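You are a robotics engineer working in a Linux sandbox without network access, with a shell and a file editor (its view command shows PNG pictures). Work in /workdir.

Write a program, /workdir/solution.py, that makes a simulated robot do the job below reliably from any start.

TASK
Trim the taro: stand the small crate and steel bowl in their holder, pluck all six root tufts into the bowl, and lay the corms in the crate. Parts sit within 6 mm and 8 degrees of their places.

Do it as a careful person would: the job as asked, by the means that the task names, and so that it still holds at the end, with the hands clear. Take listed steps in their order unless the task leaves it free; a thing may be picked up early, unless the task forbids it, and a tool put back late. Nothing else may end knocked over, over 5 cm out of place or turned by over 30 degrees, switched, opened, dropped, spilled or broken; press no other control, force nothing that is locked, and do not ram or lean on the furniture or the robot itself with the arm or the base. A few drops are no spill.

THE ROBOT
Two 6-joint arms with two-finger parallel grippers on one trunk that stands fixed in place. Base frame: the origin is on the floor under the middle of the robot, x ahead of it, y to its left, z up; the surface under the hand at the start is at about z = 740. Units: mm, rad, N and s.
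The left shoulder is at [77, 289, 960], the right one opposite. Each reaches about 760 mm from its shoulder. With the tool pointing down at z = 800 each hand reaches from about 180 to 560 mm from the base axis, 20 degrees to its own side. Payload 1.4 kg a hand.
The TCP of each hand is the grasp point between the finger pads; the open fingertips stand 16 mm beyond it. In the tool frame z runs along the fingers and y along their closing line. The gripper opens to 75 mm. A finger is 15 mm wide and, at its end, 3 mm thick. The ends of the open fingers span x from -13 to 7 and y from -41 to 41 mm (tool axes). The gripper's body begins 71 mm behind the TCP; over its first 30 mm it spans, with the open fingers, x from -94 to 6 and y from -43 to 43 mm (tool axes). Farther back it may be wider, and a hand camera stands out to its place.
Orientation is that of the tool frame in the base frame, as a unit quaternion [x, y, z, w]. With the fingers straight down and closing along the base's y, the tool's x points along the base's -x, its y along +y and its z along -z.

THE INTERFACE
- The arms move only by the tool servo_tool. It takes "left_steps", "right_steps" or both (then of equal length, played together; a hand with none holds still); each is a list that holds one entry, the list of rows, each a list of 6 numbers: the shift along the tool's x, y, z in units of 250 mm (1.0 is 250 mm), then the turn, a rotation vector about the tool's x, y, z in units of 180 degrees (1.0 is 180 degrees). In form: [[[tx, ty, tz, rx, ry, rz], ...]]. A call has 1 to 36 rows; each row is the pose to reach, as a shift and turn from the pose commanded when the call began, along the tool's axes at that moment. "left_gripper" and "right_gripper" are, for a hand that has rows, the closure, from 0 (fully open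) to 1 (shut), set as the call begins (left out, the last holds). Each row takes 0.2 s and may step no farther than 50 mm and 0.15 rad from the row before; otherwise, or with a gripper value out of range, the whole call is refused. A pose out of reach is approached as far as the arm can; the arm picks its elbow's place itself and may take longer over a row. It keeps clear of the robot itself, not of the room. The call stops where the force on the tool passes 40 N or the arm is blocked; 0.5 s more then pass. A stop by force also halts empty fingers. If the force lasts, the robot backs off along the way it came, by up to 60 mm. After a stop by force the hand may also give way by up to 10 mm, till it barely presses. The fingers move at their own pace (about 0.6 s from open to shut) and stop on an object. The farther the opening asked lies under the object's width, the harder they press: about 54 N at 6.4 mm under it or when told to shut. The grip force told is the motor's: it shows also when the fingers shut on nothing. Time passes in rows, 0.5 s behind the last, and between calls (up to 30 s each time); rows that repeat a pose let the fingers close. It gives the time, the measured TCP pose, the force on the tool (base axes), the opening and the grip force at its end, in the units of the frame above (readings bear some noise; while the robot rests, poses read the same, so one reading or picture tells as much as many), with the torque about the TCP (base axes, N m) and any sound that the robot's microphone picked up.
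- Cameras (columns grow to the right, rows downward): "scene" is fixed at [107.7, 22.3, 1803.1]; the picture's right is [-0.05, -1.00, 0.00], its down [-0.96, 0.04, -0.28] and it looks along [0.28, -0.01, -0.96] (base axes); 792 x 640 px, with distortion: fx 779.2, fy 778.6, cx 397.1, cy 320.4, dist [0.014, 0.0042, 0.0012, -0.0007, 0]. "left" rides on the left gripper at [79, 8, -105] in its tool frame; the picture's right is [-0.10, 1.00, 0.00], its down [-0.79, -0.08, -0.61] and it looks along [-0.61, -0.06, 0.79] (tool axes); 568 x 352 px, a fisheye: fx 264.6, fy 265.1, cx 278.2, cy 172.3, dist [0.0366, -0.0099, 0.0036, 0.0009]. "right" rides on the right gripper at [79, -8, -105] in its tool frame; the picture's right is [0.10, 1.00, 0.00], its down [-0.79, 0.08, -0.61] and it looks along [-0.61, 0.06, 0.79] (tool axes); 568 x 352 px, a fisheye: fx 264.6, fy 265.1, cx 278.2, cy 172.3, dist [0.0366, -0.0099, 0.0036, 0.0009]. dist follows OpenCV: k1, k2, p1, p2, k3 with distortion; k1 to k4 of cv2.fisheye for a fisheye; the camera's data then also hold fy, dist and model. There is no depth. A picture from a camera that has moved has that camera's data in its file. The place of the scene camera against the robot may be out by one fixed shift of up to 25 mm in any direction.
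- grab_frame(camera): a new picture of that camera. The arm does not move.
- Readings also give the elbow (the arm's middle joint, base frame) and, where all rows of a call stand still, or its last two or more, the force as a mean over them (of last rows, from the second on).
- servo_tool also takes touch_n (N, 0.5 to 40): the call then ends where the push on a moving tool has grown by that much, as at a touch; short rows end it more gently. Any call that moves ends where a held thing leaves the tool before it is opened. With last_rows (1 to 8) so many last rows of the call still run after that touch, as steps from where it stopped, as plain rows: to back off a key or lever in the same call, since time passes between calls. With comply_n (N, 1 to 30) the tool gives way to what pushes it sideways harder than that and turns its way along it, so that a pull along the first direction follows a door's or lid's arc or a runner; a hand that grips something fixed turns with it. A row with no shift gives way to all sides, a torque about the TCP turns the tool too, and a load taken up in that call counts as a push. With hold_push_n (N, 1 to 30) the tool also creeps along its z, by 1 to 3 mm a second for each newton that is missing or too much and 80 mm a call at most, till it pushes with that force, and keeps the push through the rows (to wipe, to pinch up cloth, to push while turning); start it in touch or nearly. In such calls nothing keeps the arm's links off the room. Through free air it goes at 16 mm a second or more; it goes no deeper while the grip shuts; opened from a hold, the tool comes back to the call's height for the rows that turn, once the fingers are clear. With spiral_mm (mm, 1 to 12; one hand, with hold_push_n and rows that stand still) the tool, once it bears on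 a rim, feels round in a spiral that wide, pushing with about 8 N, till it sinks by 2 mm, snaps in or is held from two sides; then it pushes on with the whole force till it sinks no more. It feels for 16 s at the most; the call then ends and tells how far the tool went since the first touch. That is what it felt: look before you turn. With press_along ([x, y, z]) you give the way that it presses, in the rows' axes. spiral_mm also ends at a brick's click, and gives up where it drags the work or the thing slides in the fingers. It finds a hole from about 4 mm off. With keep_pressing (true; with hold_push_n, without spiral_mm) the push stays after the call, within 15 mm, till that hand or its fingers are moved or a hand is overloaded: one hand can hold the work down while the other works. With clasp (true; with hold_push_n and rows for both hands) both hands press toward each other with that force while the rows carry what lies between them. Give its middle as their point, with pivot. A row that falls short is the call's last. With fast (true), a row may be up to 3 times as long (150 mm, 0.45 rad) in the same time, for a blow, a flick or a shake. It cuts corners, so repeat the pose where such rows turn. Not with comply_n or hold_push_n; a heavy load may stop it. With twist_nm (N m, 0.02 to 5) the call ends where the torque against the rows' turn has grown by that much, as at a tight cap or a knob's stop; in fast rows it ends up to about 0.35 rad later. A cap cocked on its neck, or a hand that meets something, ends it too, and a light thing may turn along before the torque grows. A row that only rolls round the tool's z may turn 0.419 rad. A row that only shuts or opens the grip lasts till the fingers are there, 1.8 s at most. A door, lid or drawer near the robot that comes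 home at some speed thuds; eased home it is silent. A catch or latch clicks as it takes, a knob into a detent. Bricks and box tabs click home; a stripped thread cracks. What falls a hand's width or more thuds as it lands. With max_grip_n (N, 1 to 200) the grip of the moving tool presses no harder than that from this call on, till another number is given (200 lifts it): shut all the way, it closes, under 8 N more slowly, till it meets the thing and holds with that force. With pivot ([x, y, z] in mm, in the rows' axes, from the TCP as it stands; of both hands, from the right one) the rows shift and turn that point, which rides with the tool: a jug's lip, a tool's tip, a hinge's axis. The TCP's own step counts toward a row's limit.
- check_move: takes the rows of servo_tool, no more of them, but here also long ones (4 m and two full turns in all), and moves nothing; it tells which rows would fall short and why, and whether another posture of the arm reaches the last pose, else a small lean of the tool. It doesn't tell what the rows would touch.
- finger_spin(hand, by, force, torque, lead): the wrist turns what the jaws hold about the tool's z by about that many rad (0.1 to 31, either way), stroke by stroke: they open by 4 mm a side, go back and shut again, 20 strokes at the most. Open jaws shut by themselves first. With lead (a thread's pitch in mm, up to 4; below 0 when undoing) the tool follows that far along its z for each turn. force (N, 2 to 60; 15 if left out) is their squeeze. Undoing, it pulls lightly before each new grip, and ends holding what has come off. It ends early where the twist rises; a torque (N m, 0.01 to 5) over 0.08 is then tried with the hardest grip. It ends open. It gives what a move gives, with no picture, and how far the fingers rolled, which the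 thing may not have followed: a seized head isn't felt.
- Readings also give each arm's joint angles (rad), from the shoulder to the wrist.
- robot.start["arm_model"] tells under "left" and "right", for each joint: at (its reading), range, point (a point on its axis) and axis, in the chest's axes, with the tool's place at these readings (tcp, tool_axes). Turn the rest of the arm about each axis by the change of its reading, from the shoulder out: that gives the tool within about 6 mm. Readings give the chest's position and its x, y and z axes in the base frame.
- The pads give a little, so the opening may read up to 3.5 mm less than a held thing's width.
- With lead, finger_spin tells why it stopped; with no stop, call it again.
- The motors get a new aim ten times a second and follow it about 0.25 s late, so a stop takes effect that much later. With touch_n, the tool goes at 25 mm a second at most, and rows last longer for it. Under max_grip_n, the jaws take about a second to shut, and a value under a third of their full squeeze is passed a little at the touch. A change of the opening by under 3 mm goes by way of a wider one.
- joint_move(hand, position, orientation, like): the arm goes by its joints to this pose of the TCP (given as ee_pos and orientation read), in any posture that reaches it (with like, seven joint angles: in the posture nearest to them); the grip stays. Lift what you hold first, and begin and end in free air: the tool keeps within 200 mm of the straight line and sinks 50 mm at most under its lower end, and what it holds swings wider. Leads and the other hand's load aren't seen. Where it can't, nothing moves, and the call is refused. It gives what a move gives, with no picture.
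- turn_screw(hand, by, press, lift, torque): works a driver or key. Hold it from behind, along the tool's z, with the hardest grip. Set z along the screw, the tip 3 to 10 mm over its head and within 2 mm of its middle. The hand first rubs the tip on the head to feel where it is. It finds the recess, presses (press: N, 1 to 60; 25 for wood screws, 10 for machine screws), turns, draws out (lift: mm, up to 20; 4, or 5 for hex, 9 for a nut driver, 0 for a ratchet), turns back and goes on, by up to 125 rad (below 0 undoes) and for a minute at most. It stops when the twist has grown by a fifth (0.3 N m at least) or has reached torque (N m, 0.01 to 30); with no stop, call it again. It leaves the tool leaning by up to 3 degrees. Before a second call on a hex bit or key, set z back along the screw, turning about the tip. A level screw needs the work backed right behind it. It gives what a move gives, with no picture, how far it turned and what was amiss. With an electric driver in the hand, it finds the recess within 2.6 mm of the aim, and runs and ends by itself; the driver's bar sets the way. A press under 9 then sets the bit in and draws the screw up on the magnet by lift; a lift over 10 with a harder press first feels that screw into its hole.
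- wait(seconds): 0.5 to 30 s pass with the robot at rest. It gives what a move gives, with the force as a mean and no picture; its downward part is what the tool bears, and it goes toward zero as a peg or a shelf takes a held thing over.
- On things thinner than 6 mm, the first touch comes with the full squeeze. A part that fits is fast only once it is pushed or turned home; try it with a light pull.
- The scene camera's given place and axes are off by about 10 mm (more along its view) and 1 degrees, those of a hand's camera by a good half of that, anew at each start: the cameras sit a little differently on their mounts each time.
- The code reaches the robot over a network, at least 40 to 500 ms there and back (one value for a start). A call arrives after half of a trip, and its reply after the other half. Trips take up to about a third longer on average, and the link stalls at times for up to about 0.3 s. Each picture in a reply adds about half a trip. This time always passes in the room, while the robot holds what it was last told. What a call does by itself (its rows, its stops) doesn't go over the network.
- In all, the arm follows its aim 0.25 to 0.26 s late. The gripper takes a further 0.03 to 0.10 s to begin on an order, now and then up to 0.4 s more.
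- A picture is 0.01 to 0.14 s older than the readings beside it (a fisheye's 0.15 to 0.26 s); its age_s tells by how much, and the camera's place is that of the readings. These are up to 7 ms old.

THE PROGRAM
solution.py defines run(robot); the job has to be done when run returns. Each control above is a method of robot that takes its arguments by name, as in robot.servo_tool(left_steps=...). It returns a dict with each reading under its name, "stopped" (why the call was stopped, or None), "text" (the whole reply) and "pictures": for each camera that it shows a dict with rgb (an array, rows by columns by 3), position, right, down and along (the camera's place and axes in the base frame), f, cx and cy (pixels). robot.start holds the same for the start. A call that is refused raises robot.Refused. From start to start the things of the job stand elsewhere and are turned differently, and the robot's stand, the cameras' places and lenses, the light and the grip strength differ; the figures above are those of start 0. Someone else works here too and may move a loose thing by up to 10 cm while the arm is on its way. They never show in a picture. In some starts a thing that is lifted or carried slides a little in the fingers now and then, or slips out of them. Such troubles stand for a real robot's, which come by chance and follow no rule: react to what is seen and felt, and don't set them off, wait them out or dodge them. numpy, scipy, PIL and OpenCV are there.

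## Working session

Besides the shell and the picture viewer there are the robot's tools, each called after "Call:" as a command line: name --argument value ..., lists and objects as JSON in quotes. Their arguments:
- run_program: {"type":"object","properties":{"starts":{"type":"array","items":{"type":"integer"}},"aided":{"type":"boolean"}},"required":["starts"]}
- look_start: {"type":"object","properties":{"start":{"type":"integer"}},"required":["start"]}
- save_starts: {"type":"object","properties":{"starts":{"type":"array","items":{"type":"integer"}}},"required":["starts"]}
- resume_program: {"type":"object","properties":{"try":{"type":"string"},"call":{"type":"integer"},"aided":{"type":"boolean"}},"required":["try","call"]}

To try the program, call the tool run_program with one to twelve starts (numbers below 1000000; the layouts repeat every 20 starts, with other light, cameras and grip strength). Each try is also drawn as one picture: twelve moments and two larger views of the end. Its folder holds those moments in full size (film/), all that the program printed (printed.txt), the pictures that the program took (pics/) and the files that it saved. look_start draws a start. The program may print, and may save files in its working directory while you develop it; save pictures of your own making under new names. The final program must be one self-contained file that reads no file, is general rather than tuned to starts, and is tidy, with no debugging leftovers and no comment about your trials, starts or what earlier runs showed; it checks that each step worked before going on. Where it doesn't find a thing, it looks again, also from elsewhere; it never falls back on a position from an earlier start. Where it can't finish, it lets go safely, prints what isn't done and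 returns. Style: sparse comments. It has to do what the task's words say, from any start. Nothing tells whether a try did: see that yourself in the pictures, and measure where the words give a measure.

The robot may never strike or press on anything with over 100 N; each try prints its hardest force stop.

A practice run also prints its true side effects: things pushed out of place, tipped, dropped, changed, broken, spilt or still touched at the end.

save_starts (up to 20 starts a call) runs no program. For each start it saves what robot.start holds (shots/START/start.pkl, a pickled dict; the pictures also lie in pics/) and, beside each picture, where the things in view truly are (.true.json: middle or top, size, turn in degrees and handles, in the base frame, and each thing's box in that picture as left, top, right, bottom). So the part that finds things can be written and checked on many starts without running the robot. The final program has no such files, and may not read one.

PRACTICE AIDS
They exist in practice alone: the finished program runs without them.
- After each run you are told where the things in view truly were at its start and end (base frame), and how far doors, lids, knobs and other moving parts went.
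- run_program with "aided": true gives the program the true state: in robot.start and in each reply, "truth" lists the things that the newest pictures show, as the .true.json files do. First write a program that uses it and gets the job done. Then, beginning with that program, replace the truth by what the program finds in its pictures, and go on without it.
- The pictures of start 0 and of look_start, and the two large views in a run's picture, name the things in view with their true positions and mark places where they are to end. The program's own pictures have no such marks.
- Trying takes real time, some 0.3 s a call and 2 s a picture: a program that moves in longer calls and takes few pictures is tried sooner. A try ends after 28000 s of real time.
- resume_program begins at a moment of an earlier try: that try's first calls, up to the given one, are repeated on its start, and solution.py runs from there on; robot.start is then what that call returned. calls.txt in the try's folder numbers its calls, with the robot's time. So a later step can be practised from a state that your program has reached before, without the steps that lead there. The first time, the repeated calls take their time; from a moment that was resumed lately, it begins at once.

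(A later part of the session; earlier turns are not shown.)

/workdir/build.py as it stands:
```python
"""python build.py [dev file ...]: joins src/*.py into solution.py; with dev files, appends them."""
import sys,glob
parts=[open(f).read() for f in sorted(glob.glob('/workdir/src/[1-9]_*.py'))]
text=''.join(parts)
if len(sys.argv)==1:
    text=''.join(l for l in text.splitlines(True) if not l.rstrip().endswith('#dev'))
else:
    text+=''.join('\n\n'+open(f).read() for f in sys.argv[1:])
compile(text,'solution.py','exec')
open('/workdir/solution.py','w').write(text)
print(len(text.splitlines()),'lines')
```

```bash
cd /workdir && cat src/5_move.py
```

```text
# ---------------------------------------------------------------- moving

class Arm:
    """Joint readings q, the motors' aim, and the load with its pose `hold` in the tool's frame."""
    FRICTION = np.array([4.0, 7.0, 3.5, 5.0, 4.5, 5.0]) / 1000
    FRICTION_PER_NM = np.array([0.0, 0.7, 1.0, 4.0, 6.0, 6.0]) / 1000
    STIFFNESS = np.array([80.0, 80.0, 80.0, 10.0, 10.0, 10.0])
    DROOP = np.array([0.0, 0.0, -3.0, 0.0, 0.0, 0.0]) / 1000

    def __init__(self, hand):
        self.hand, self.q, self.aim, self.gap = hand, None, None, OPEN
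        self.carry(None)

    def carry(self, load, hold=None):
        self.load, self.hold, self.held_gap, self.weight = load, hold, self.gap, load.weight if load else 0.0

    def burden(self, q):
        return self.weight * levers(self.hand, q, 6, self.hold[:3, 3]) if self.load else 0.0

    def sag(self, q):
        """How far the aim must lie from the posture q to bear the load."""
        return self.DROOP - self.burden(q) / self.STIFFNESS

    def friction(self, q):
        return self.FRICTION + self.FRICTION_PER_NM * np.abs(gravity_torque(self.hand, q) + self.burden(q))

    @property
    def lead(self):
        """The part of the aim that bears on the joints' friction."""
        return self.aim - self.q - self.sag(self.q)

    @property
    def posture(self):
        return self.q, np.tanh((self.aim - self.q) / 0.002), gravity_torque(self.hand, self.q)

    def spheres(self, gap=None):
        tool = gripper_spheres(self.hand, self.gap if gap is None else gap)
        return np.vstack([tool, moved(self.hold, self.load.spheres)]) if self.load else tool


class Motion:
    """Moves the arms to true poses, making up for their offsets and their friction."""

    def __init__(self, robot):
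        self.robot, self.cal, self.plan = robot, Calibration(), Planner()
        self.arm = {hand: Arm(hand) for hand in SIDE}
        self.heard, self.calibrated = "", False
        self.read(robot.start)
        for arm in self.arm.values():
            arm.aim = arm.q.copy()

    def read(self, reply):
        self.heard += str(reply.get("heard", ""))
        for hand, arm in self.arm.items():
            arm.q, arm.gap = np.delete(reply[f"{hand}_joint angles"], 2), reply[f"{hand}_finger_gap"]

    def tool(self, hand):
        return self.cal.tool(hand, self.arm[hand].posture)

    def joints(self, hand):
        return ik(hand, self.tool(hand))[0]

    def held(self, hand):
        return self.tool(hand) @ self.arm[hand].hold

    def beside(self, hand, spare=0.0, load=True):
        """The spheres of the other arm."""
        arm = self.arm[OTHER[hand]]
        tool = arm.spheres() if load else gripper_spheres(arm.hand, arm.gap)
        centres, radii = arm_spheres(arm.hand, self.joints(arm.hand), tool)
        return centres, radii + spare

    def servo(self, aims, **options):
        """Plays rows of joint aims; raises a Setback where an arm is stopped or loses its load."""
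        count = len(next(iter(aims.values())))
        for part in np.array_split(np.arange(count), (count + 35) // 36):
            steps = {}
            for hand, rows in aims.items():
                d = untwist(inv(fk(hand, self.arm[hand].aim)) @ fk(hand, rows[part]))
                steps[f"{hand}_steps"] = [(d / np.repeat([250, np.pi], 3)).tolist()]
            try:
                reply = self.robot.servo_tool(**steps, **options)
            except self.robot.Refused as refusal:
                raise Setback(f"a move was refused: {refusal}") from refusal
            self.read(reply)
            trouble = reply["stopped"] or next((key for key in reply if "out of reach" in key), None)
            for hand, rows in aims.items():
                self.arm[hand].aim = self.arm[hand].q.copy() if trouble else rows[part[-1]]
            for arm in self.arm.values():
                if arm.load and arm.gap < 0.45 * arm.held_gap:
                    trouble = f"the {arm.load.name} slipped from the {arm.hand} hand"
                    arm.carry(None)
            if trouble:
                raise Setback(trouble)

    def aims_along(self, hand, legs):
        """Aims for legs of true joint angles that begin where the arm stands."""
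        arm, path = self.arm[hand], np.vstack(legs)
        first = arm.q + arm.sag(arm.q) - self.joints(hand)
        last = self.cal.offset(hand, path[-1]) + arm.sag(path[-1])
        gone = np.r_[0, np.cumsum(norm(np.diff(path, axis=0)) + 1e-9)]
        path = path + first + np.outer(gone / gone[-1], last - first)
        aims, lead, friction = [arm.aim], arm.lead, arm.friction(path[-1])
        for step, q in zip(np.diff(path, axis=0), path[1:]):
            lead = np.clip(lead + 8 * step, -friction, friction)
            aims.append(q + lead)
        aims, ends = np.clip(aims, Q_LOW + 0.003, Q_HIGH - 0.003), np.cumsum([len(leg) for leg in legs])
        return [aims[max(a - 1, 0):b] for a, b in zip(np.r_[0, ends], ends)]

    @staticmethod
    def paced(hand, aims, step):
        """Rows along a path of aims that go `step` mm at most, and gather and lose speed gently."""
        T = fk(hand, aims)
        d = untwist(inv(T[:-1]) @ T[1:])
        turned = np.maximum(norm(d[:, 3:]), np.abs(np.diff(aims, axis=0)).max(1))
        effort = np.r_[0, np.cumsum(np.maximum(norm(d[:, :3]) / step, turned / min(0.135, step / 150)) + 1e-9)]
        for count in itertools.count(2):
            middles = np.arange(count) + 0.5
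            speed = np.minimum(1, min(0.8, 13 / step) * np.minimum(middles, count - middles))
            if speed.sum() >= effort[-1]:
                at = np.cumsum(speed) / speed.sum() * effort[-1]
                return list(np.column_stack([np.interp(at, effort, a) for a in aims.T]))

    def follow(self, ways, step, rest=0, **options):
        """Moves each hand along its legs, and then rests for some rows."""
        rows = {hand: sum((self.paced(hand, aims, step) for aims in self.aims_along(hand, legs)), [])
                for hand, legs in ways.items()}
        count = max(len(r) for r in rows.values()) + rest
        self.servo({hand: np.array(r + r[-1:] * (count - len(r))) for hand, r in rows.items()}, **options)

    def go(self, hand, T, gap=None, margin=20.0, rest=0):
        """Takes a free way to the pose T, and sets the opening on the way."""
        arm = self.arm[hand]
        tool = arm.spheres(None if gap is None else max(gap, arm.gap))
        legs = self.plan.route(hand, self.joints(hand), ik(hand, T)[0], tool, self.beside(hand, 10), margin, arm.hold)
        closure = {} if gap is None else {f"{hand}_gripper": 1 - gap / OPEN}
        self.follow({hand: legs}, 32 if arm.load else 45, rest, **closure)

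    def go_best(self, hand, T, cost, what, **how):
        """Goes to the cheapest of the poses T to which a way is free, and gives its index."""
        for best in shortlist(cost, what):
            with suppress(NoPose):
                self.go(hand, T[best], **how)
                return best
        raise NoPose(f"no free way to {what}")

    def slide(self, goals, step=14.0, rest=0):
        """Moves each hand straight to its pose."""
        self.follow({hand: [ik(hand, line(self.tool(hand), T))[0]] for hand, T in goals.items()}, step, rest)

    def settle(self, hand, T, tolerance=1.5, point=np.eye(4), lever=60.0):
        """Corrects the hand's pose till a point that rides with it is as at T; gives what is left of the error."""
        arm, weights = self.arm[hand], np.repeat([1, lever], 3)
        for attempt in range(5):
            miss = untwist(inv(self.tool(hand) @ point) @ T @ point) * weights
            if norm(miss) < tolerance + 0.25 * attempt or attempt == 4:
                return norm(miss[:3])
            J = (untwist(inv(fk(hand, arm.q) @ point) @ fk(hand, arm.q + 1e-4 * np.eye(6)) @ point) * weights / 1e-4).T
            options, friction = [], arm.friction(arm.q)
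            for free in itertools.product((0, 1), repeat=6):
                A = J * free
                step = np.linalg.solve(A.T @ A + 1200 * np.eye(6), A.T @ miss)
                reversals = norm(J.T) * friction @ (step * arm.lead < 0)
                options.append((norm(miss - J @ step) + 0.08 * reversals + 0.03 * sum(free), step))
            step = min(options, key=lambda o: o[0])[1]
            step = step / max(1, np.abs(step).max() / 0.04)
            slack = np.sign(step) * np.clip(0.85 * friction - np.sign(step) * arm.lead, 0, 2 * friction)
            aim = np.clip(arm.aim + step + slack, Q_LOW + 0.003, Q_HIGH - 0.003)
            self.servo({hand: arm.aim + np.outer([0.55, 0.9, 1, 1], aim - arm.aim)})

    def grip(self, hand, gap):
        """Sets the opening and gives the one that is reached."""
        self.servo({hand: self.arm[hand].aim[None]}, **{f"{hand}_gripper": 1 - np.clip(gap, 0, OPEN) / OPEN})
        return self.arm[hand].gap

    def snap(self, hand, mask_other=True):
        arm = self.arm[hand]
        picture = self.robot.grab_frame(camera=hand)["pictures"][hand]
        view = View(picture, hand, arm.posture, arm.gap, self.cal.gain[hand])
        view.T = self.cal.camera(hand, arm.posture)
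        view.beside = self.beside(hand, load=False) if mask_other else (np.zeros((0, 3)), np.zeros(0))
        view.mask_robot(self.cal.mount[hand], *view.beside)
        return view

    def viewpoints(self, hand, target, distances, rolls, above=0.2):
        """Tool poses that have a point somewhat above the picture's middle, and the lines from it to the camera."""
        swing, tilt, roll, distance = combos(np.linspace(-0.9, 0.9, 5), np.linspace(-0.45, 1.2, 12), rolls, distances)
        T = pointing(np.zeros(3), bearing(hand, target) + swing, tilt, roll)
        camera = T @ self.cal.mount[hand]
        out = -distance[:, None] * (camera[:, :3, :3] @ unit([0, -above, 1]))
        T[:, :3, 3] = target + out - camera[:, :3, 3]
        return T, out

    def look(self, hand, points, distance, apart=None, steepness=2.0):
        """A view of some points from about that distance, steep and from another side than the point `apart`."""
        points, arm = np.atleast_2d(points), self.arm[hand]
        target = points.mean(0)
        distances = distance * np.array([1, 1.2, 1.45, 1.75, 2.1])
        T, out = self.viewpoints(hand, target, distances, np.linspace(-1.8, 1.8, 9), 0.36)
        cost = 0.3 * norm(ik(hand, T)[0] - self.joints(hand)) + 3 * norm(out) / distance
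        cost += 4 * steepness * (1 - unit(out)[:, 2]) ** 2
        cost += 8 * hidden(apply(inv(T @ self.cal.mount[hand]), points)).mean(1)
        if apart is not None:
            cost += 25 * np.maximum(unit(out) @ unit(apart - target) - 0.82, 0)
        cost = self.plan.rate(hand, [(T, arm.spheres(OPEN) + [0, 0, 0, 15])], cost, other=self.beside(hand, 30))
        self.go_best(hand, T, cost, "look from", rest=2 * (arm.gap > OPEN - 3))
        if arm.gap <= OPEN - 3:
            self.grip(hand, OPEN)
        return self.snap(hand)

    @staticmethod
    def overhead(hand, azimuth):
        """A high pose near the shoulder; the azimuth counts outward."""
        azimuth = azimuth * SIDE[hand]
        return pointing(shoulder(hand) + [215 * np.cos(azimuth), 215 * np.sin(azimuth), 25], azimuth, -0.05)

    def park(self, hand, gap=None):
        if norm((self.overhead(hand, 0.5) - self.tool(hand))[:3, 3]) > 40:
            self.go(hand, self.overhead(hand, 0.5), gap)

    def make_way(self, hand, T):
        """Parks the other hand if it is near the arm at one of the poses T."""
        (P, r), (centres, radii) = arm_spheres(hand, ik(hand, T)[0], self.arm[hand].spheres()), self.beside(hand)
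        if min((cdist(p, centres) - r[:, None] - radii).min() for p in P) < 65 + 500 * self.plan.dither():
            self.park(OTHER[hand])

    def sweep(self):
        """Views of the whole table, from both hands."""
        views = []
        self.park("right")
        for hand in SIDE:
            for azimuth in (-0.9, -0.2, 0.5):
                self.go(hand, self.overhead(hand, azimuth), OPEN, rest=2)
                views.append(self.snap(hand))
        return views

    def tour(self, hand, target):
        """Views of a point from postures that differ widely."""
        T, out = self.viewpoints(hand, target, (260, 330, 400), np.linspace(-1.7, 1.7, 7))
        cost = self.plan.rate(hand, [(T, self.arm[hand].spheres() + [0, 0, 0, 15])],
                              np.where(unit(out)[:, 2] > 0.55, 0, np.inf), other=self.beside(hand), enough=len(T))
        q, chosen, views = ik(hand, T)[0] * [2, 2, 2, 1.5, 2, 1], [cheapest(cost, "see the holder from")], []
        while len(chosen) < 6:
            chosen.append(np.argmin(0.15 * cost - cdist(q, q[chosen]).min(1)))
        for i in sorted(chosen, key=lambda i: q[i, 5]):
            self.go(hand, T[i], rest=2)
            views.append(self.snap(hand))
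        self.park(hand)
        return views

    def calibrate(self):
        """Finds the holder, learns the arms' errors from views of it, and gives these views."""
        cal = self.cal = Calibration()
        views = self.sweep()
        if not cal.find_holder(views):
            views += [self.look(hand, np.array([520, 0, TABLE_Z]), 330) for hand in SIDE]
            if not cal.find_holder(views):
                raise Setback("the holder is not in sight")
        self.plan.things[1:] = [Holder(cal.holder()), Card(cal.holder() @ shift(70, 0, 0), 750)]
        views = self.tour("left", cal.holder()[:3, 3]) + self.tour("right", cal.holder()[:3, 3]) + views
        if not cal.learn(views):
            raise Setback("the views of the holder do not agree")
        self.plan.of_kind(Holder)[0].T, self.plan.floor = cal.holder(), TABLE_Z
        for hand in SIDE:
            self.plan.offset[hand] = cal.offset(hand, np.array([0.3, 0.7, 1.4, 0.7, 1.5, 0.0]))
        self.calibrated = True
        return views
```

```bash
cd /workdir && sed -n 1,340p src/6_job.py
```

```text
# ---------------------------------------------------------------- grips

def tool_turns(hand, p):
    """A spread of tool poses at a point."""
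    swing, tilt, roll = combos(np.linspace(-1.2, 1.2, 5), np.linspace(-0.3, 1.05, 10), np.linspace(-2, 2, 15))
    return pointing(p, bearing(hand, p) + swing, tilt, roll)


def tuft_grips(hand, thing):
    """Grips on a loose tuft, or on a corm's tuft along its root and across the corm's short axis."""
    if isinstance(thing, Tuft):
        G = tool_turns(hand, thing.at)
        aside, back, i = combos([0, 5], [0, 3, 6], np.arange(len(G)))
        return G[i] @ shift(3 - aside, 0, -6 - back), 2 * lean(G[i]) ** 2 + (aside + back) / 2
    at = apply(thing.T, thing.tuft)
    G, out = tool_turns(hand, at), unit(at - thing.at)
    forward, closing = G[:, :3, 0] @ out, G[:, :3, 1]
    G = G @ shift(3 + 4 * forward ** 3, 0, -9.5)
    body = pose(at - max(norm(thing.tuft), TUFT_OUT - 2) * out, thing.T[:3, :3])
    fingers = apply(inv(body) @ G, finger_points(24, (16, 3, -13)).reshape(-1, 3))
    free = Corm(thing.T).distance(fingers.reshape(-1, 3)).reshape(len(G), -1).min(1) + 1
    cost = 2 * (1 + G[:, :3, 2] @ out) + 3 * np.maximum(forward, 0) ** 4
    cost += 8 * (closing @ out) ** 2 + (closing @ thing.T[:3, 0]) ** 2 + 3 * closing[:, 2] ** 2
    return G, np.where(free > 0, cost + 2 * np.exp(-np.abs(free) / 2), np.inf)


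def corm_grips(hand, corm, up):
    """Grips across a corm's short axis, best with the vertical as `up` in the tool's frame."""
    G = tool_turns(hand, corm.at)
    closing = G[:, :3, 1]
    askew = np.abs(closing @ corm.T[:3, 0])
    if corm.tuft is None:
        fits = askew < 0.5
    else:
        fits = (askew < 0.85) & (np.abs(closing @ corm.T[:3, :3] @ unit(corm.tuft)) < 0.7)
    G = shift(0, 0, 2 + 16 * np.abs(closing[:, 2])) @ G @ shift(3, 0, -1)
    return G, np.where(fits, 10 * askew ** 2 + 3 * norm(G[:, 2, :3] - up) ** 2 + 6 * closing[:, 2] ** 2, np.inf)


def wall_grips(thing):
    """Grips on the wall of the crate or the bowl, in its own frame."""
    tilts = np.linspace(-1.2, 1.2, 13)
    if isinstance(thing, Bowl):
        around, tilt, flip = combos(np.linspace(0, 2 * np.pi, 24, endpoint=False), tilts, [0, np.pi])
        rim = rz(around) @ shift(BOWL_RIM - 1.5, 0, BOWL_HEIGHT) @ ry(np.arctan2(BOWL_RIM - BOWL_FOOT, BOWL_HEIGHT))
        return rim @ pointing([0, 0, -11], np.pi / 2, tilt, flip), tilt ** 2
    side, along, tilt, flip = combos(np.arange(4), np.linspace(-1, 1, 7), tilts, [0, np.pi])
    out, along = (CRATE[side % 2] - CRATE_WALL) / 2, along * (CRATE[1 - side % 2] / 2 - 28)
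    G = rz(side * np.pi / 2) @ pointing(np.c_[out, along, np.full(len(out), CRATE[2] - 14)], np.pi / 2, tilt, flip)
    return G, tilt ** 2 + (along / 55) ** 2 + out / 60


def way_in(thing, grip):
    """The foot's corner under the grip, and the poses by which it goes in first and is drawn to the rim."""
    if isinstance(thing, Crate):
        side = np.copysign([1, 1, 0], grip)
        corner = side * CRATE / 2
    else:
        side = unit(grip * [1, 1, 0])
        corner = side * BOWL_FOOT
    tipped = shift(corner) @ twist(np.r_[0, 0, 0, 0.06 * np.cross(UP, side)]) @ shift(-corner)
    way = [shift(out * side + z * UP) @ tipped for out, z in ((-7, RIM_HEIGHT + 8), (-7, 3), (6, 2))]
    return corner, np.array(way + [shift(4 * side - UP)])


def cost_of_reach(hand, p):
    return np.maximum(norm((p - shoulder(hand))[..., :2]) - 470, 0) / 60


class Handling(Motion):
    """Takes things and puts them down, looking before each grip."""

    def refit(self, thing, views):
        """Updates a thing's pose from close views; raises a Setback if the last doesn't show it there."""
        for seen in [views[-1:]] + [views] * (len(views) > 1):
            if isinstance(thing, Tuft):
                at, share = fit_tuft(seen, thing.at)
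                T = shift(at)
            elif isinstance(thing, Corm):
                T, share = fit_corm(seen, thing.T)
            else:
                T, share = fit_vessel(seen, thing, thing.T, free=thing.at[2] > TABLE_Z + 2.5 or lean(thing.T) > 0.015)
            note('  refit',thing.name,len(seen),'share %.2f'%share,T[:3,3]-thing.at) #dev
            if share < thing.sure / (1 + self.plan.whim / 3) or norm(T[:3, 3] - thing.at) > 25:
                raise Setback(f"the {thing.name} is not where it was")
        thing.T = T
        if isinstance(thing, Corm) and not thing.bare:
            find_tuft(views, thing)
            note('  tuft score %.2f'%thing.score) #dev
        check(self, thing, views[-1]) #dev

    def rate_grips(self, hand, thing, G, cost, gap, later=()):
        tool = gripper_spheres(hand, gap)
        stages = [(G, tool), (G @ shift(0, 0, -45), tool), (shift(0, 0, 20) @ G, tool)] + [(T, tool) for T in later]
        skip = [thing] if isinstance(thing, (Corm, Tuft)) else []
        return self.plan.rate(hand, stages, cost, skip)

    def take(self, hand, thing, choose, gap, widths, anchor):
        """Grips a thing at the pose that `choose` gives and lifts it; the grip follows the point `anchor` gives."""
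        self.park(OTHER[hand])
        camera = apply(choose(), [79, 0, -150])
        views = [self.look(hand, apply(thing.T, thing.spheres[:, :3]), 170 + thing.reach * 0.8, camera)]
        self.refit(thing, views)
        for _ in range(3):
            G = choose()
            before, turned = anchor(), heading(thing.T)
            self.go(hand, G @ shift(0, 0, -45), gap, 15, rest=2)
            views.append(self.snap(hand))
            self.refit(thing, views)
            if norm(anchor() - before) < 14:
                break
            note('  choose anew',anchor()-before) #dev
        G = shift(anchor()) @ rz(wrap(heading(thing.T) - turned) * isinstance(thing, Crate)) @ shift(-before) @ G
        if norm(untwist(inv(self.tool(hand)) @ G)[:2]) > 5:
            self.slide({hand: G @ shift(0, 0, -38)})
        self.slide({hand: G})
        if self.settle(hand, G) > max(5, gap / 9):
            raise Setback(f"something keeps the fingers from the {thing.name}")
        T = self.tool(hand)
        self.shut(hand, thing, inv(T) @ thing.T, widths)
        self.plan.things.remove(thing)
        self.slide({hand: shift(0, 0, 20) @ T})

    def shut(self, hand, thing, hold, widths):
        self.heard = ""
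        gap = self.grip(hand, 0)
        note('  shut',hand,thing.name,gap) #dev
        if not widths[0] < gap < widths[1]:
            self.grip(hand, widths[1] + 12)
            raise Setback(f"the grip on the {thing.name} failed")
        self.arm[hand].carry(thing, hold)

    def release(self, hand, back=35):
        """Opens a little and draws the hand back; the load stays where it is."""
        arm = self.arm[hand]
        thing, T = arm.load, self.tool(hand)
        thing.T = self.held(hand)
        arm.carry(None)
        self.grip(hand, arm.gap + (9 if isinstance(thing, Corm) else 20))
        self.slide({hand: T @ shift(0, 0, -back)}, rest=2)
        return thing

    def free_spots(self, radius, spacing):
        """Points of the table with that much room around them, and the room beyond it."""
        x, y = combos(np.arange(-200, 250, spacing), np.arange(-560, 561, spacing))
        P = apply(self.cal.holder(), np.c_[x, y, np.zeros(len(x))])
        around = np.vstack([circle(r, 8, 12) for r in np.linspace(radius - 20, 0, 4)])
        room = self.plan.distance(P[:, None] + around).min(1) - 20
        good = (room > 0) & (P[:, 0] > 195 + radius) & (x > radius - 240)
        return P[good], room[good]

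    def corm_places(self, hand, P, cost):
        """Tool poses that lay the load, or else a ball of a corm's size, at one of the points P, and their costs."""
        arm, turns = self.arm[hand], tool_turns(hand, P.mean(0))
        turns[:, :3, 3] = 0
        turns = turns[np.abs(turns[:, 2, 1]) < 0.5]
        awkward = 2 * turns[:, 2, 1] ** 2 + 0.5 * lean(turns) ** 2
        hold, gap, load = shift(-3, 0, 2), 2 * CORM_SHORT, balls(np.zeros(3), CORM_SHORT + 3)
        if arm.load:
            hold, gap, load = arm.hold, arm.gap, arm.load.spheres
            lying = (turns @ hold)[:, :3, :3]
            awkward += 8 * lying[:, 2, 0] ** 2
            if self.crate.holds(P[0]):
                awkward += 1.5 * (lying[:, :, 0] @ self.crate.T[:3, 0]) ** 2
            if arm.load.tuft is not None:
                awkward += 10 * (1 - unit(lying @ arm.load.tuft)[:, 2])
        i, j = combos(np.arange(len(P)), np.arange(len(turns)))
        G = shift(P[i] - (turns @ hold)[j, :3, 3]) @ turns[j]
        reached = self.plan.room(hand, G) > 0
        reached[0] = True
        G, cost = G[reached], (cost[i] + awkward[j])[reached]
        opened, loaded = gripper_spheres(hand, gap + 9), np.vstack([gripper_spheres(hand, gap), moved(hold, load)])
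        stages = [(G, opened), (shift(0, 0, 7) @ G, loaded), (shift(0, 0, 30) @ G, loaded),
                  (G @ shift(0, 0, -35), opened)]
        return G, self.plan.rate(hand, stages, cost)

    def lay(self, hand, P, cost):
        """Lays the load with its middle at one of the points P."""
        arm = self.arm[hand] #dev
        G, cost = self.corm_places(hand, P, cost)
        self.park(OTHER[hand])
        G = G[self.go_best(hand, shift(0, 0, 30) @ G, cost, "lay the load at", margin=15)]
        note('  lay',hand,'cost %.1f'%cost.min(),apply(inv(self.cal.holder()),(G@arm.hold)[:3,3]),'lean %.0f'%np.degrees(lean(G))) #dev
        self.settle(hand, shift(0, 0, 30) @ G, 3.0)
        self.slide({hand: G}, 10)
        self.plan.things.append(self.release(hand))
        return self.plan.things[-1]

    def lay_aside(self, hand, later=None):
        """Lays the held corm or tuft on a free spot of the table, best in reach of both hands or the hand `later`."""
        P, room = self.free_spots(45, 22)
        cost = cost_of_reach(hand, P) + np.minimum(cost_of_reach(OTHER[hand], P), 3) + 3 * np.exp(-room / 12)
        cost += norm(P - self.tool(hand)[:3, 3]) / 300 + (3 * cost_of_reach(later, P) if later else 0)
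        best = np.argsort(cost)[:30]
        thing = self.lay(hand, P[best] + UP * self.arm[hand].load.radius, cost[best])
        thing.T = shift(*thing.at[:2], TABLE_Z + thing.radius - 1) @ rz(heading(thing.T))
        thing.tuft = None if thing.tuft is None else UP * TUFT_OUT
        self.refit(thing, [self.snap(hand)])

    def take_corm(self, hand, corm, up=-UP):
        def choose():
            G, cost = corm_grips(hand, corm, up)
            return G[cheapest(self.rate_grips(hand, corm, G, cost, CORM_OPENING), "grip the corm at")]

        self.take(hand, corm, choose, CORM_OPENING, Corm.widths, lambda: corm.at)

    def corm_grip_cost(self, hand, corm):
        return self.rate_grips(hand, corm, *corm_grips(hand, corm, -UP), CORM_OPENING).min()

    def set_down(self, hand, T, way=()):
        """Takes the held crate or bowl through the poses of a way onto the pose T, and lets go."""
        arm = self.arm[hand]
        for stop in way or [T]:
            self.slide({hand: stop @ inv(arm.hold)}, 7)
            note('  way',untwist(inv(T)@stop)[:3],untwist(inv(T)@self.held(hand))*[1,1,1,57,57,57]) #dev
        arm.weight = 0.0
        self.slide({hand: shift(0, 0, -3) @ T @ inv(arm.hold)}, 7)
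        note('  down',untwist(inv(T)@self.held(hand))*[1,1,1,57,57,57]) #dev
        thing = self.release(hand, 45)
        thing.T = T
        self.plan.things.append(thing)

    def let_go(self, hand):
        """Lowers the load straight down and opens."""
        spheres = moved(self.held(hand), self.arm[hand].load.spheres)
        room = np.minimum(self.plan.distance(spheres[:, :3]), spheres[:, 2] - TABLE_Z) - spheres[:, 3]
        self.slide({hand: shift(0, 0, -max(room.min(), 0)) @ self.tool(hand)}, 8)
        if room.min() < 5:
            self.plan.things.append(self.release(hand))

    def stand_aside(self, hand):
        """Stands the held crate or bowl on a free spot of the table within easy reach."""
        arm = self.arm[hand]
        P, room = self.free_spots(arm.load.reach - 20, 30)
        cost = cost_of_reach(hand, P) + 2 * np.exp(-room / 15) + norm(P - self.held(hand)[:3, 3]) / 150
        i, yaw = combos(np.argsort(cost)[:40], np.linspace(0, 2 * np.pi, 24, endpoint=False))
        T = shift(P[i]) @ rz(yaw)
        G, opened = T @ inv(arm.hold), gripper_spheres(hand, 30)
        stages = [(shift(0, 0, 20) @ G, arm.spheres()), (G, opened), (G @ shift(0, 0, -45), opened)]
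        cost = self.plan.rate(hand, stages, cost[i])
        self.set_down(hand, T[self.go_best(hand, shift(0, 0, 20) @ G, cost, f"stand the {arm.load.name} at")])


# ---------------------------------------------------------------- the job

class Job(Handling):
    def __init__(self, robot):
        super().__init__(robot)
        self.crate = self.bowl = self.card = None
        self.seated, self.in_bowl = set(), np.zeros((0, 3))
        self.plucks, self.searches, self.trimmed = 0, 0, False

    def seat_of(self, thing):
        return self.cal.holder() @ shift(thing.place)

    @property
    def corms(self):
        return self.plan.of_kind(Corm)

    def tufts_astray(self):
        """How many of the tufts that were plucked are seen neither in the bowl nor loose, while it matters."""
        plucked = sum(corm.tuft is None for corm in self.corms) * (self.plucks > 0 and not self.trimmed)
        return plucked - len(self.in_bowl) - len(self.plan.of_kind(Tuft))

    def survey(self, views):
        """Finds all things anew, looking from more places while some are missing."""
        extra = [(-60, 140), (-90, 430), (-190, 60), (140, 400)]
        inside = []
        for vessel in (self.crate, self.bowl):
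            if type(vessel) in self.seated:
                views = views + [self.look_into(vessel)]
                inside += corms_in(views[-1], vessel)
                if vessel is self.bowl:
                    self.in_bowl = tufts_in(views[-1], vessel)
        while True:
            try:
                self.note_things(Survey(views, self.cal.holder()), inside)
                if len(self.corms) >= CORM_COUNT and self.tufts_astray() <= 0 or not extra:
                    return
            except Setback:
                if not extra:
                    raise
            x, y = extra.pop(0)
            for hand, side in SIDE.items():
                self.park(OTHER[hand])
                views = views + [self.look(hand, apply(self.cal.holder(), [x, side * y, 0]), 300)]

    def note_things(self, survey, inside):
        self.card = self.card or survey.card()
        survey.leave_out(self.card)
        self.crate, self.bowl = self.vessel(survey, Crate, self.crate), self.vessel(survey, Bowl, self.bowl)
        found = survey.corms(self.crate, self.bowl, inside)
        for corm in found:
            same = [old for old in self.corms if old.tuft is None and norm(old.at - corm.at) < 20]
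            if same or self.trimmed:
                corm.tuft, corm.bare = None, self.trimmed or same[0].bare
        self.plan.things[2:] = [self.card, self.crate, self.bowl] + found
        if self.tufts_astray() > 0:
            self.plan.things += survey.tufts(self.crate, self.bowl)[:self.tufts_astray()]
        note('survey',[(t.name,t.at.round().tolist(),getattr(t,'tuft',None) is not None,getattr(t,'bare',0)) for t in self.plan.things[3:]]) #dev

    def vessel(self, survey, kind, last):
        thing = survey.vessel(kind, last)
        if kind in self.seated and (thing is None or norm((thing.T - self.seat_of(kind))[:2, 3]) < 12):
            return kind(self.seat_of(kind))
        if thing is None:
            raise Setback(f"the {kind.name} is not in sight")
        self.seated.discard(kind)
        return thing

    def look_into(self, thing, hand=None):
        hand = hand or thing.hand
        self.park(OTHER[hand])
        view = self.look(hand, apply(thing.T, thing.inside), 130 + thing.reach * 0.8, steepness=12)
        self.cal.locate(view, learn=False)
        return view

    def seat(self, thing):
        """Stands the crate or the bowl in its place of the holder, with the other hand's camera watching."""
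        hand, seat = thing.hand, self.seat_of(thing)
        arm, watcher = self.arm[hand], OTHER[hand]
        seats = seat @ rz(np.linspace(0, 2 * np.pi, 2 if isinstance(thing, Crate) else 24, endpoint=False))
        grips, awkward = wall_grips(thing)
        goal = None

        def choose():
            nonlocal goal
            near = np.argsort(np.where(self.plan.room(hand, thing.T @ grips) > 0, awkward, np.inf))[:300]
            i, j = combos(near, np.arange(len(seats)))
            G, H = thing.T @ grips[i], seats[j] @ grips[i]
            far = 0.2 * norm(ik(hand, G)[0] - ik(hand, H)[0])
            later = [H, shift(0, 0, 30) @ H, H @ shift(0, 0, -45)]
            cost = self.rate_grips(hand, thing, G, awkward[i] + far, WALL_OPENING, later)
            goal = seats[j[cost.argmin()]] if np.isfinite(cost).any() else None
            if goal is None:
                cost = self.rate_grips(hand, thing, G, awkward[i], WALL_OPENING)
            note('  wall grip',thing.name,'cost %.1f'%cost.min(),goal is not None,'lean %.0f'%np.degrees(lean(G[cost.argmin()]))) #dev
            return G[cheapest(cost, f"grip the {thing.name} at")]
```

```bash
cd /workdir && sed -n 340,670p src/6_job.py
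```

```text
            return G[cheapest(cost, f"grip the {thing.name} at")]

        self.take(hand, thing, choose, WALL_OPENING, thing.widths, lambda: apply(thing.T, 40 * UP))
        if goal is None:
            self.stand_aside(hand)
            return
        corner, way = way_in(thing, inv(arm.hold)[:3, 3])
        hover, *way = goal @ way
        self.go(hand, hover @ inv(arm.hold))
        for attempt in range(3):
            self.settle(hand, hover @ inv(arm.hold), 3.0, arm.hold @ shift(corner), 90)
            outline = apply(goal, thing.spheres[:, :3])
            views = [self.snap(watcher) if attempt else self.look(watcher, outline, 280, steepness=1), self.snap(hand)]
            for view in views:
                self.cal.locate(view)
            T, share = fit_vessel(views, thing, self.held(hand), free=True)
            note('  hover share %.2f'%share,'change',untwist(inv(self.held(hand))@T)*[1,1,1,57,57,57],'off',untwist(inv(hover)@T)*[1,1,1,57,57,57]) #dev
            thing.T = T; check(self, thing, views[-1]) #dev
            if share < 0.3:
                raise Setback(f"the {thing.name} has shifted in the fingers")
            arm.hold = inv(self.tool(hand)) @ T
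            if norm(apply(T, corner) - apply(hover, corner)) + 80 * norm(untwist(inv(hover) @ T)[3:]) < 8:
                break
        self.set_down(hand, goal, way)
        if not self.is_seated(thing):
            raise Setback(f"the {thing.name} does not sit in its place")

    def is_seated(self, thing):
        """Looks at the crate or the bowl from several sides, and notes it if it stands flat within its rim."""
        seat, views = self.seat_of(thing), [self.snap(OTHER[thing.hand])]
        outline = apply(seat, thing.spheres[:, :3])
        for hand in (thing.hand, OTHER[thing.hand]):
            self.park(OTHER[hand])
            views.append(self.look(hand, outline, 270))
            views.append(self.look(hand, outline, 270, views[-1].eye, steepness=1))
        for view in views:
            self.cal.locate(view)
        thing.T, share = fit_vessel(views, thing, thing.T, free=True)
        aside, raised = norm((thing.T - seat)[:2, 3]), apply(inv(seat) @ thing.T, thing.foot)[:, 2].max()
        askew = abs(wrap(heading(thing.T) - heading(seat), np.pi)) * isinstance(thing, Crate)
        note('  seated? share %.2f aside %.1f raised %.1f lean %.1f askew %.1f'%(share,aside,raised,np.degrees(lean(thing.T)),np.degrees(askew))) #dev
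        check(self, thing, views[-1]) #dev
        if share > 0.3 and aside < 6 and raised < 5 and askew < 0.08:
            self.seated.add(type(thing))
        return type(thing) in self.seated

    def take_tuft(self, hand, thing):
        """Lifts a loose tuft, or a corm by its tuft."""
        def anchor():
            if isinstance(thing, Corm) and thing.tuft is None:
                raise Setback("the corm's tuft is out of sight")
            return apply(thing.T, thing.tuft) if isinstance(thing, Corm) else thing.at

        def choose():
            anchor()
            G, cost = tuft_grips(hand, thing)
            return G[cheapest(self.rate_grips(hand, thing, G, cost, TUFT_OPENING), "grip the tuft at")]

        self.take(hand, thing, choose, TUFT_OPENING, Tuft.widths, anchor)

    def meeting(self):
        """A pose for the right hand with its corm, and the left hand's grip in the corm's frame."""
        right = self.arm["right"]
        out = unit(right.load.tuft)
        across = unit(np.cross(out, [1.0, 0, 0]))
        roll, pitch, flip = combos([-0.5, -0.25, 0, 0.25, 0.5], [-0.6, -0.3, 0, 0.3, 0.6], [0, np.pi])
        facing = pose(np.zeros(3), np.column_stack([np.cross(across, out), across, out]))
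        grips = facing @ rx(roll) @ ry(pitch) @ rz(flip) @ shift(3, 0, 0)
        opened, closed = gripper_spheres("left", OPEN), gripper_spheres("right", right.gap)
        free = np.array([(cdist(apply(G, opened[:, :3]), closed[:, :3]) - opened[:, 3:] - closed[:, 3]).min()
                         for G in right.hold @ grips])
        awkward = np.where(free > 2, 3 * roll ** 2 + 3 * pitch ** 2 + np.maximum(12 - free, 0), np.inf)
        x, y, z, azimuth, tilt, spin = combos([280, 340, 400, 460], [-80, 0, 80], [30, 60, 95, 135],
                                              np.linspace(0.4, 1.9, 4), np.linspace(0.4, 1.5, 4), np.linspace(-2, 2, 9))
        T = pointing(np.c_[x, y, z + TABLE_Z + 75], azimuth, tilt, spin)
        below = (T @ right.hold)[:, :3, 3]
        cost = z / 60 + 10 * np.exp(-self.plan.inland(below) / 30)
        cost += sum(1.5 * (norm((below - thing.at)[:, :2]) < thing.reach) for thing in (self.crate, self.bowl))
        reach = np.max([self.plan.room("left", T @ right.hold @ G) for G in grips[np.isfinite(awkward)]] + [0 * x], 0)
        cost = self.plan.rate("right", [(T, right.spheres() + [0, 0, 0, 5]), (T @ shift(0, 0, -45), closed)],
                              np.where(reach > 0.08, cost, np.inf), enough=200)
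        i, j = combos(np.argsort(cost)[:300], np.arange(len(grips)))
        G = T[i] @ right.hold @ grips[j]
        cost = cost[i] + awkward[j] + 4 * np.exp(-np.abs(self.plan.room("left", G)) / 0.15)
        wide = opened + [0, 0, 0, 8]
        cost = self.plan.rate("left", [(G, wide), (G @ shift(0, 0, -55), wide)], cost, enough=10)
        best = cheapest(cost, "bring the hands together at")
        note('  meet cost %.1f'%cost[best],T[i[best],:3,3],azimuth[i[best]],tilt[i[best]],spin[i[best]],roll[j[best]],pitch[j[best]],ik('left',G[best])[0]) #dev
        return T[i[best]], grips[j[best]]

    def check_root(self):
        """Raises a Setback if the tuft in the right hand was heard to leave its corm."""
        right = self.arm["right"]
        if self.heard.rfind("pop") > self.heard.rfind("snap"):
            right.carry(Tuft(np.eye(4)), right.hold @ shift(right.load.tuft))
            self.plucks += 1
            raise Setback("the tuft came off before the corm was held")

    def pluck(self, corm):
        """The left hand takes the corm that the right one holds by its tuft, and they draw apart."""
        left, right = self.arm["left"], self.arm["right"]
        self.check_root()
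        T, grip = self.meeting()
        self.go("right", T)
        self.go("left", self.held("right") @ grip @ shift(0, 0, -55), OPEN, 15, rest=2)
        self.check_root()
        T, share = fit_corm([self.snap("left", mask_other=False)], self.held("right"), held=True)
        note('  held share %.2f'%share,untwist(inv(self.held('right'))@T)) #dev
        corm.T = T; check(self, corm, VIEWS[-1]) #dev
        if share < 0.25:
            raise Setback("the corm does not hang where it should")
        G = line(T, pose(T[:3, 3], self.held("right")[:3, :3]), 4) @ grip
        G = G[np.argmax(np.minimum(self.plan.room("left", G), 0.08))]
        self.slide({"left": G})
        if self.settle("left", G, 2.5) > 6:
            raise Setback("something keeps the fingers from the corm")
        self.shut("left", Corm(T), inv(self.tool("left")) @ T, Corm.widths)
        start, apart = {hand: self.tool(hand) for hand in SIDE}, (self.held("right") - self.held("left"))[:3, 3]
        out = T[:3, :3] @ unit(corm.tuft)
        for pull in (50, 80):
            self.slide({"right": shift(0.6 * pull * out) @ start["right"],
                        "left": shift(-0.4 * pull * out) @ start["left"]}, 5)
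            parted = norm((self.held("right") - self.held("left"))[:3, 3] - apart)
            note('  parted %.0f'%parted) #dev
            if parted > 25:
                break
        else:
            raise Setback("the tuft does not come off")
        left.load.bare = True
        self.plucks += 1
        right.carry(Tuft(T), right.hold @ shift(corm.tuft))
        self.drop_tuft()
        self.lay_aside("left")
        self.check_bowl()

    def drop_tuft(self):
        """Lets the held tuft go, low over a free part of the bowl's floor."""
        arm = self.arm["right"]
        spots = np.vstack([circle(29, count=12), circle(15, count=6), np.zeros(3)])
        apart = cdist(spots[:, :2], (self.in_bowl - self.bowl.at)[:, :2])
        crowded = 8 * np.exp(-(apart / 22) ** 2).sum(1) - norm(spots) / 30
        turns = tool_turns("right", self.bowl.at)
        turns = turns[(np.abs(turns[:, 2, 1]) < 0.4) & (ik("right", shift(0, 0, 45) @ turns)[1] > -0.1)]
        turns[:, :3, 3] = 0
        i, j, z = combos(np.arange(len(spots)), np.arange(len(turns)), [42, 50, 60, 70])
        G = shift(self.bowl.at + spots[i] + np.outer(z, UP) - (turns @ arm.hold)[j, :3, 3]) @ turns[j]
        cost = crowded[i] + z / 12 + lean(G) ** 2 + 4 * G[:, 2, 1] ** 2
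        cost += 0.3 * norm(ik("right", G)[0] - self.joints("right"))
        opened = gripper_spheres("right", TUFT_OPENING) + [0, 0, 0, 4]
        cost = self.plan.rate("right", [(T, opened) for T in (G, shift(0, 0, 40) @ G, G @ shift(0, 0, -35))], cost)
        self.make_way("right", G[shortlist(cost, "reach the bowl at")])
        G = G[self.go_best("right", shift(0, 0, 40) @ G, cost, "reach the bowl at")]
        self.slide({"right": G})
        hold = arm.hold #dev
        self.release("right")
        note('  tuft dropped',len(self.in_bowl)+1,'cost %.1f'%cost.min(),apply(inv(self.bowl.T),(G@hold)[:3,3]))  #dev

    def check_bowl(self):
        """Raises a Setback unless the bowl holds a tuft more than before."""
        before, self.in_bowl = len(self.in_bowl), tufts_in(self.look_into(self.bowl), self.bowl)
        note('  in bowl',len(self.in_bowl),'after',before) #dev
        if len(self.in_bowl) <= before:
            raise Setback("the tuft is not seen in the bowl")

    def trim(self, corm):
        """Takes the next step toward this corm's being bare."""
        if corm.tuft is None:
            hand = min(SIDE, key=lambda hand: cost_of_reach(hand, corm.at))
            self.park(OTHER[hand])
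            first = self.look(hand, corm.at, 200)
            self.refit(corm, [first, self.look(hand, corm.at, 200, first.eye)])
            corm.bare = corm.tuft is None
            return
        try:
            self.take_tuft("right", corm)
        except NoPose:
            hand = min(SIDE, key=lambda hand: self.corm_grip_cost(hand, corm))
            self.take_corm(hand, corm)
            self.lay_aside(hand, "right")
        else:
            self.pluck(corm)

    def gather(self, loose):
        """Brings a loose tuft to the bowl; with none in sight, has the corms looked at anew."""
        self.searches += 1 if loose else 3
        if not loose:
            for corm in self.corms:
                corm.bare = False
            raise Setback("a tuft is missing")
        tuft = loose[self.searches % len(loose)]
        try:
            self.take_tuft("right", tuft)
        except NoPose:
            self.take_tuft("left", tuft)
            self.lay_aside("left", "right")
        else:
            self.drop_tuft()
            self.check_bowl()

    def crate_spots(self):
        """Points in the crate for the next corm and their costs: the empty cells first, the far row before the near."""
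        x, y, z = combos(np.linspace(-45, 45, 7), np.linspace(-77, 77, 15), [0, 7, 14, 24, 40])
        P = apply(self.crate.T, np.c_[x, y, z + CRATE_FLOOR + CORM_SHORT - 1])
        cells = apply(self.cal.holder() @ shift(FRAME_AT), np.c_[CELLS, np.zeros(len(CELLS))])[:, :2]
        order = 1.5 * (CELLS[:, 0] < 0)
        for corm in self.corms:
            if self.crate.holds(corm.at):
                order[np.argmin(norm(cells - corm.at[:2]) + 20 * order)] += 8
        cost = (cdist(P[:, :2], cells) / 4 + order).min(1) + z / 4
        cost += 10 * (self.plan.distance(P + np.outer(7 - z, UP)) < CORM_SHORT + 1)
        free = np.flatnonzero(self.plan.distance(P + 7 * UP) >= CORM_SHORT + 1)
        best = free[np.argsort(cost[free])[:220]]
        return P[best], cost[best]

    def crate_next(self, corms):
        """Lays one of the corms in the crate, or brings one within reach of the hand that can."""
        P, spot_cost = self.crate_spots()
        grip = {(hand, corm): self.corm_grip_cost(hand, corm) for hand in SIDE for corm in corms}
        place, up = {}, {}
        for hand in SIDE:
            G, cost = self.corm_places(hand, P, spot_cost)
            place[hand], up[hand] = cost.min(), G[cost.argmin(), 2, :3]
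        cheapest(list(place.values()), "lay a corm in the crate")
        hand, corm = min(grip, key=lambda k: grip[k] + min(place[k[0]], 50) - 0.5 * min(grip[OTHER[k[0]], k[1]], 10))
        note('crate next',hand,corm.at,'grip %.1f'%grip[hand,corm],place) #dev
        if place[hand] > place[OTHER[hand]] + 8:
            self.take_corm(hand, corm)
            self.lay_aside(hand, OTHER[hand])
            return
        self.take_corm(hand, corm, up[hand])
        self.lay(hand, P, spot_cost)
        self.check_crate(hand)

    def check_crate(self, hand):
        """Notes where the corms lie in the crate; raises a Setback if one is missing."""
        expected = [corm for corm in self.corms if self.crate.holds(corm.at)]
        seen = corms_in(self.look_into(self.crate, hand), self.crate)
        note('  in crate',len(seen),'of',len(expected)) #dev
        for corm in seen:
            corm.bare = True
        self.plan.things = [thing for thing in self.plan.things if thing not in expected] + seen
        if len(seen) < len(expected):
            raise Setback("the corm is not seen in the crate")

    def next_step(self):
        """Does the next thing that is left; False once there is none."""
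        for thing in (self.crate, self.bowl):
            if type(thing) not in self.seated:
                note('SEAT',thing.name) #dev
                self.seat(thing)
                return True
        loose, untrimmed = self.plan.of_kind(Tuft), [corm for corm in self.corms if not corm.bare]
        outside = [corm for corm in self.corms if not self.crate.holds(corm.at)]
        note('STEP',len(loose),len(untrimmed),len(outside)) #dev
        if untrimmed:
            self.trim(min(untrimmed, key=lambda corm: abs(corm.at[1]) + 100 * self.plan.dither()))
        elif len(self.in_bowl) < CORM_COUNT and (loose or self.plucks < CORM_COUNT) and self.searches < 8:
            self.gather(loose)
        elif outside:
            self.trimmed = max(self.plucks, len(self.in_bowl)) >= CORM_COUNT
            self.crate_next(outside)
        else:
            return False
        return True

    def clear_hands(self):
        """Puts down what the hands hold and parks them."""
        left, right = self.arm["left"], self.arm["right"]
        if isinstance(left.load, Corm) and isinstance(right.load, Corm):
            self.release("left", 55)
        for hand, arm in self.arm.items():
            if not arm.load and self.calibrated and self.tool(hand)[2, 3] < 950:
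                self.slide({hand: self.tool(hand) @ shift(0, 0, -30)})
        for arm in sorted((right, left), key=lambda arm: arm.load is not None):
            if isinstance(arm.load, Tuft) and arm is right:
                self.drop_tuft()
            elif isinstance(arm.load, (Corm, Tuft)):
                self.lay_aside(arm.hand)
            elif arm.load:
                self.stand_aside(arm.hand)
            self.park(arm.hand)

    def left_to_do(self):
        inside = sum(bool(self.crate.holds(corm.at)) for corm in self.corms)
        return ([f"the {kind.name} is not in the holder" for kind in (Crate, Bowl) if kind not in self.seated]
                + [f"{len(self.in_bowl)} tufts are seen in the bowl"] * (len(self.in_bowl) < CORM_COUNT)
                + [f"{inside} corms are seen in the crate"] * (inside < CORM_COUNT))

    def work(self):
        """Works till a fresh look at the table shows nothing left to do."""
        fresh = surveyed = False
        for _ in range(70):
            try:
                if not surveyed:
                    self.clear_hands()
                    self.survey(self.sweep() if self.calibrated else self.calibrate())
                    fresh = surveyed = True
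                if self.next_step():
                    fresh, self.plan.whim = False, 0.0
                elif fresh:
                    return
                else:
                    surveyed = False
            except (Setback, ValueError) as setback:
                print("Setback:", setback)
                if not isinstance(setback, Setback): note(traceback.format_exc()) #dev
                note('SETBACK',setback) #dev
                surveyed = False
                self.plan.whim += 0.7

    def finish(self):
        for _ in range(3):
            with suppress(Setback, ValueError):
                return self.clear_hands()
        for hand, arm in list(self.arm.items()) * 6:
            with suppress(Setback):
                self.let_go(hand) if arm.load else self.park(hand)


def run(robot):
    job = Job(robot)
    job.work()
    job.finish()
    print("; ".join(job.left_to_do()) or "Done.")
```

```bash
cd /workdir && cp -r src src_020 && python build.py dev/log.py
```

```text
2152 lines
```

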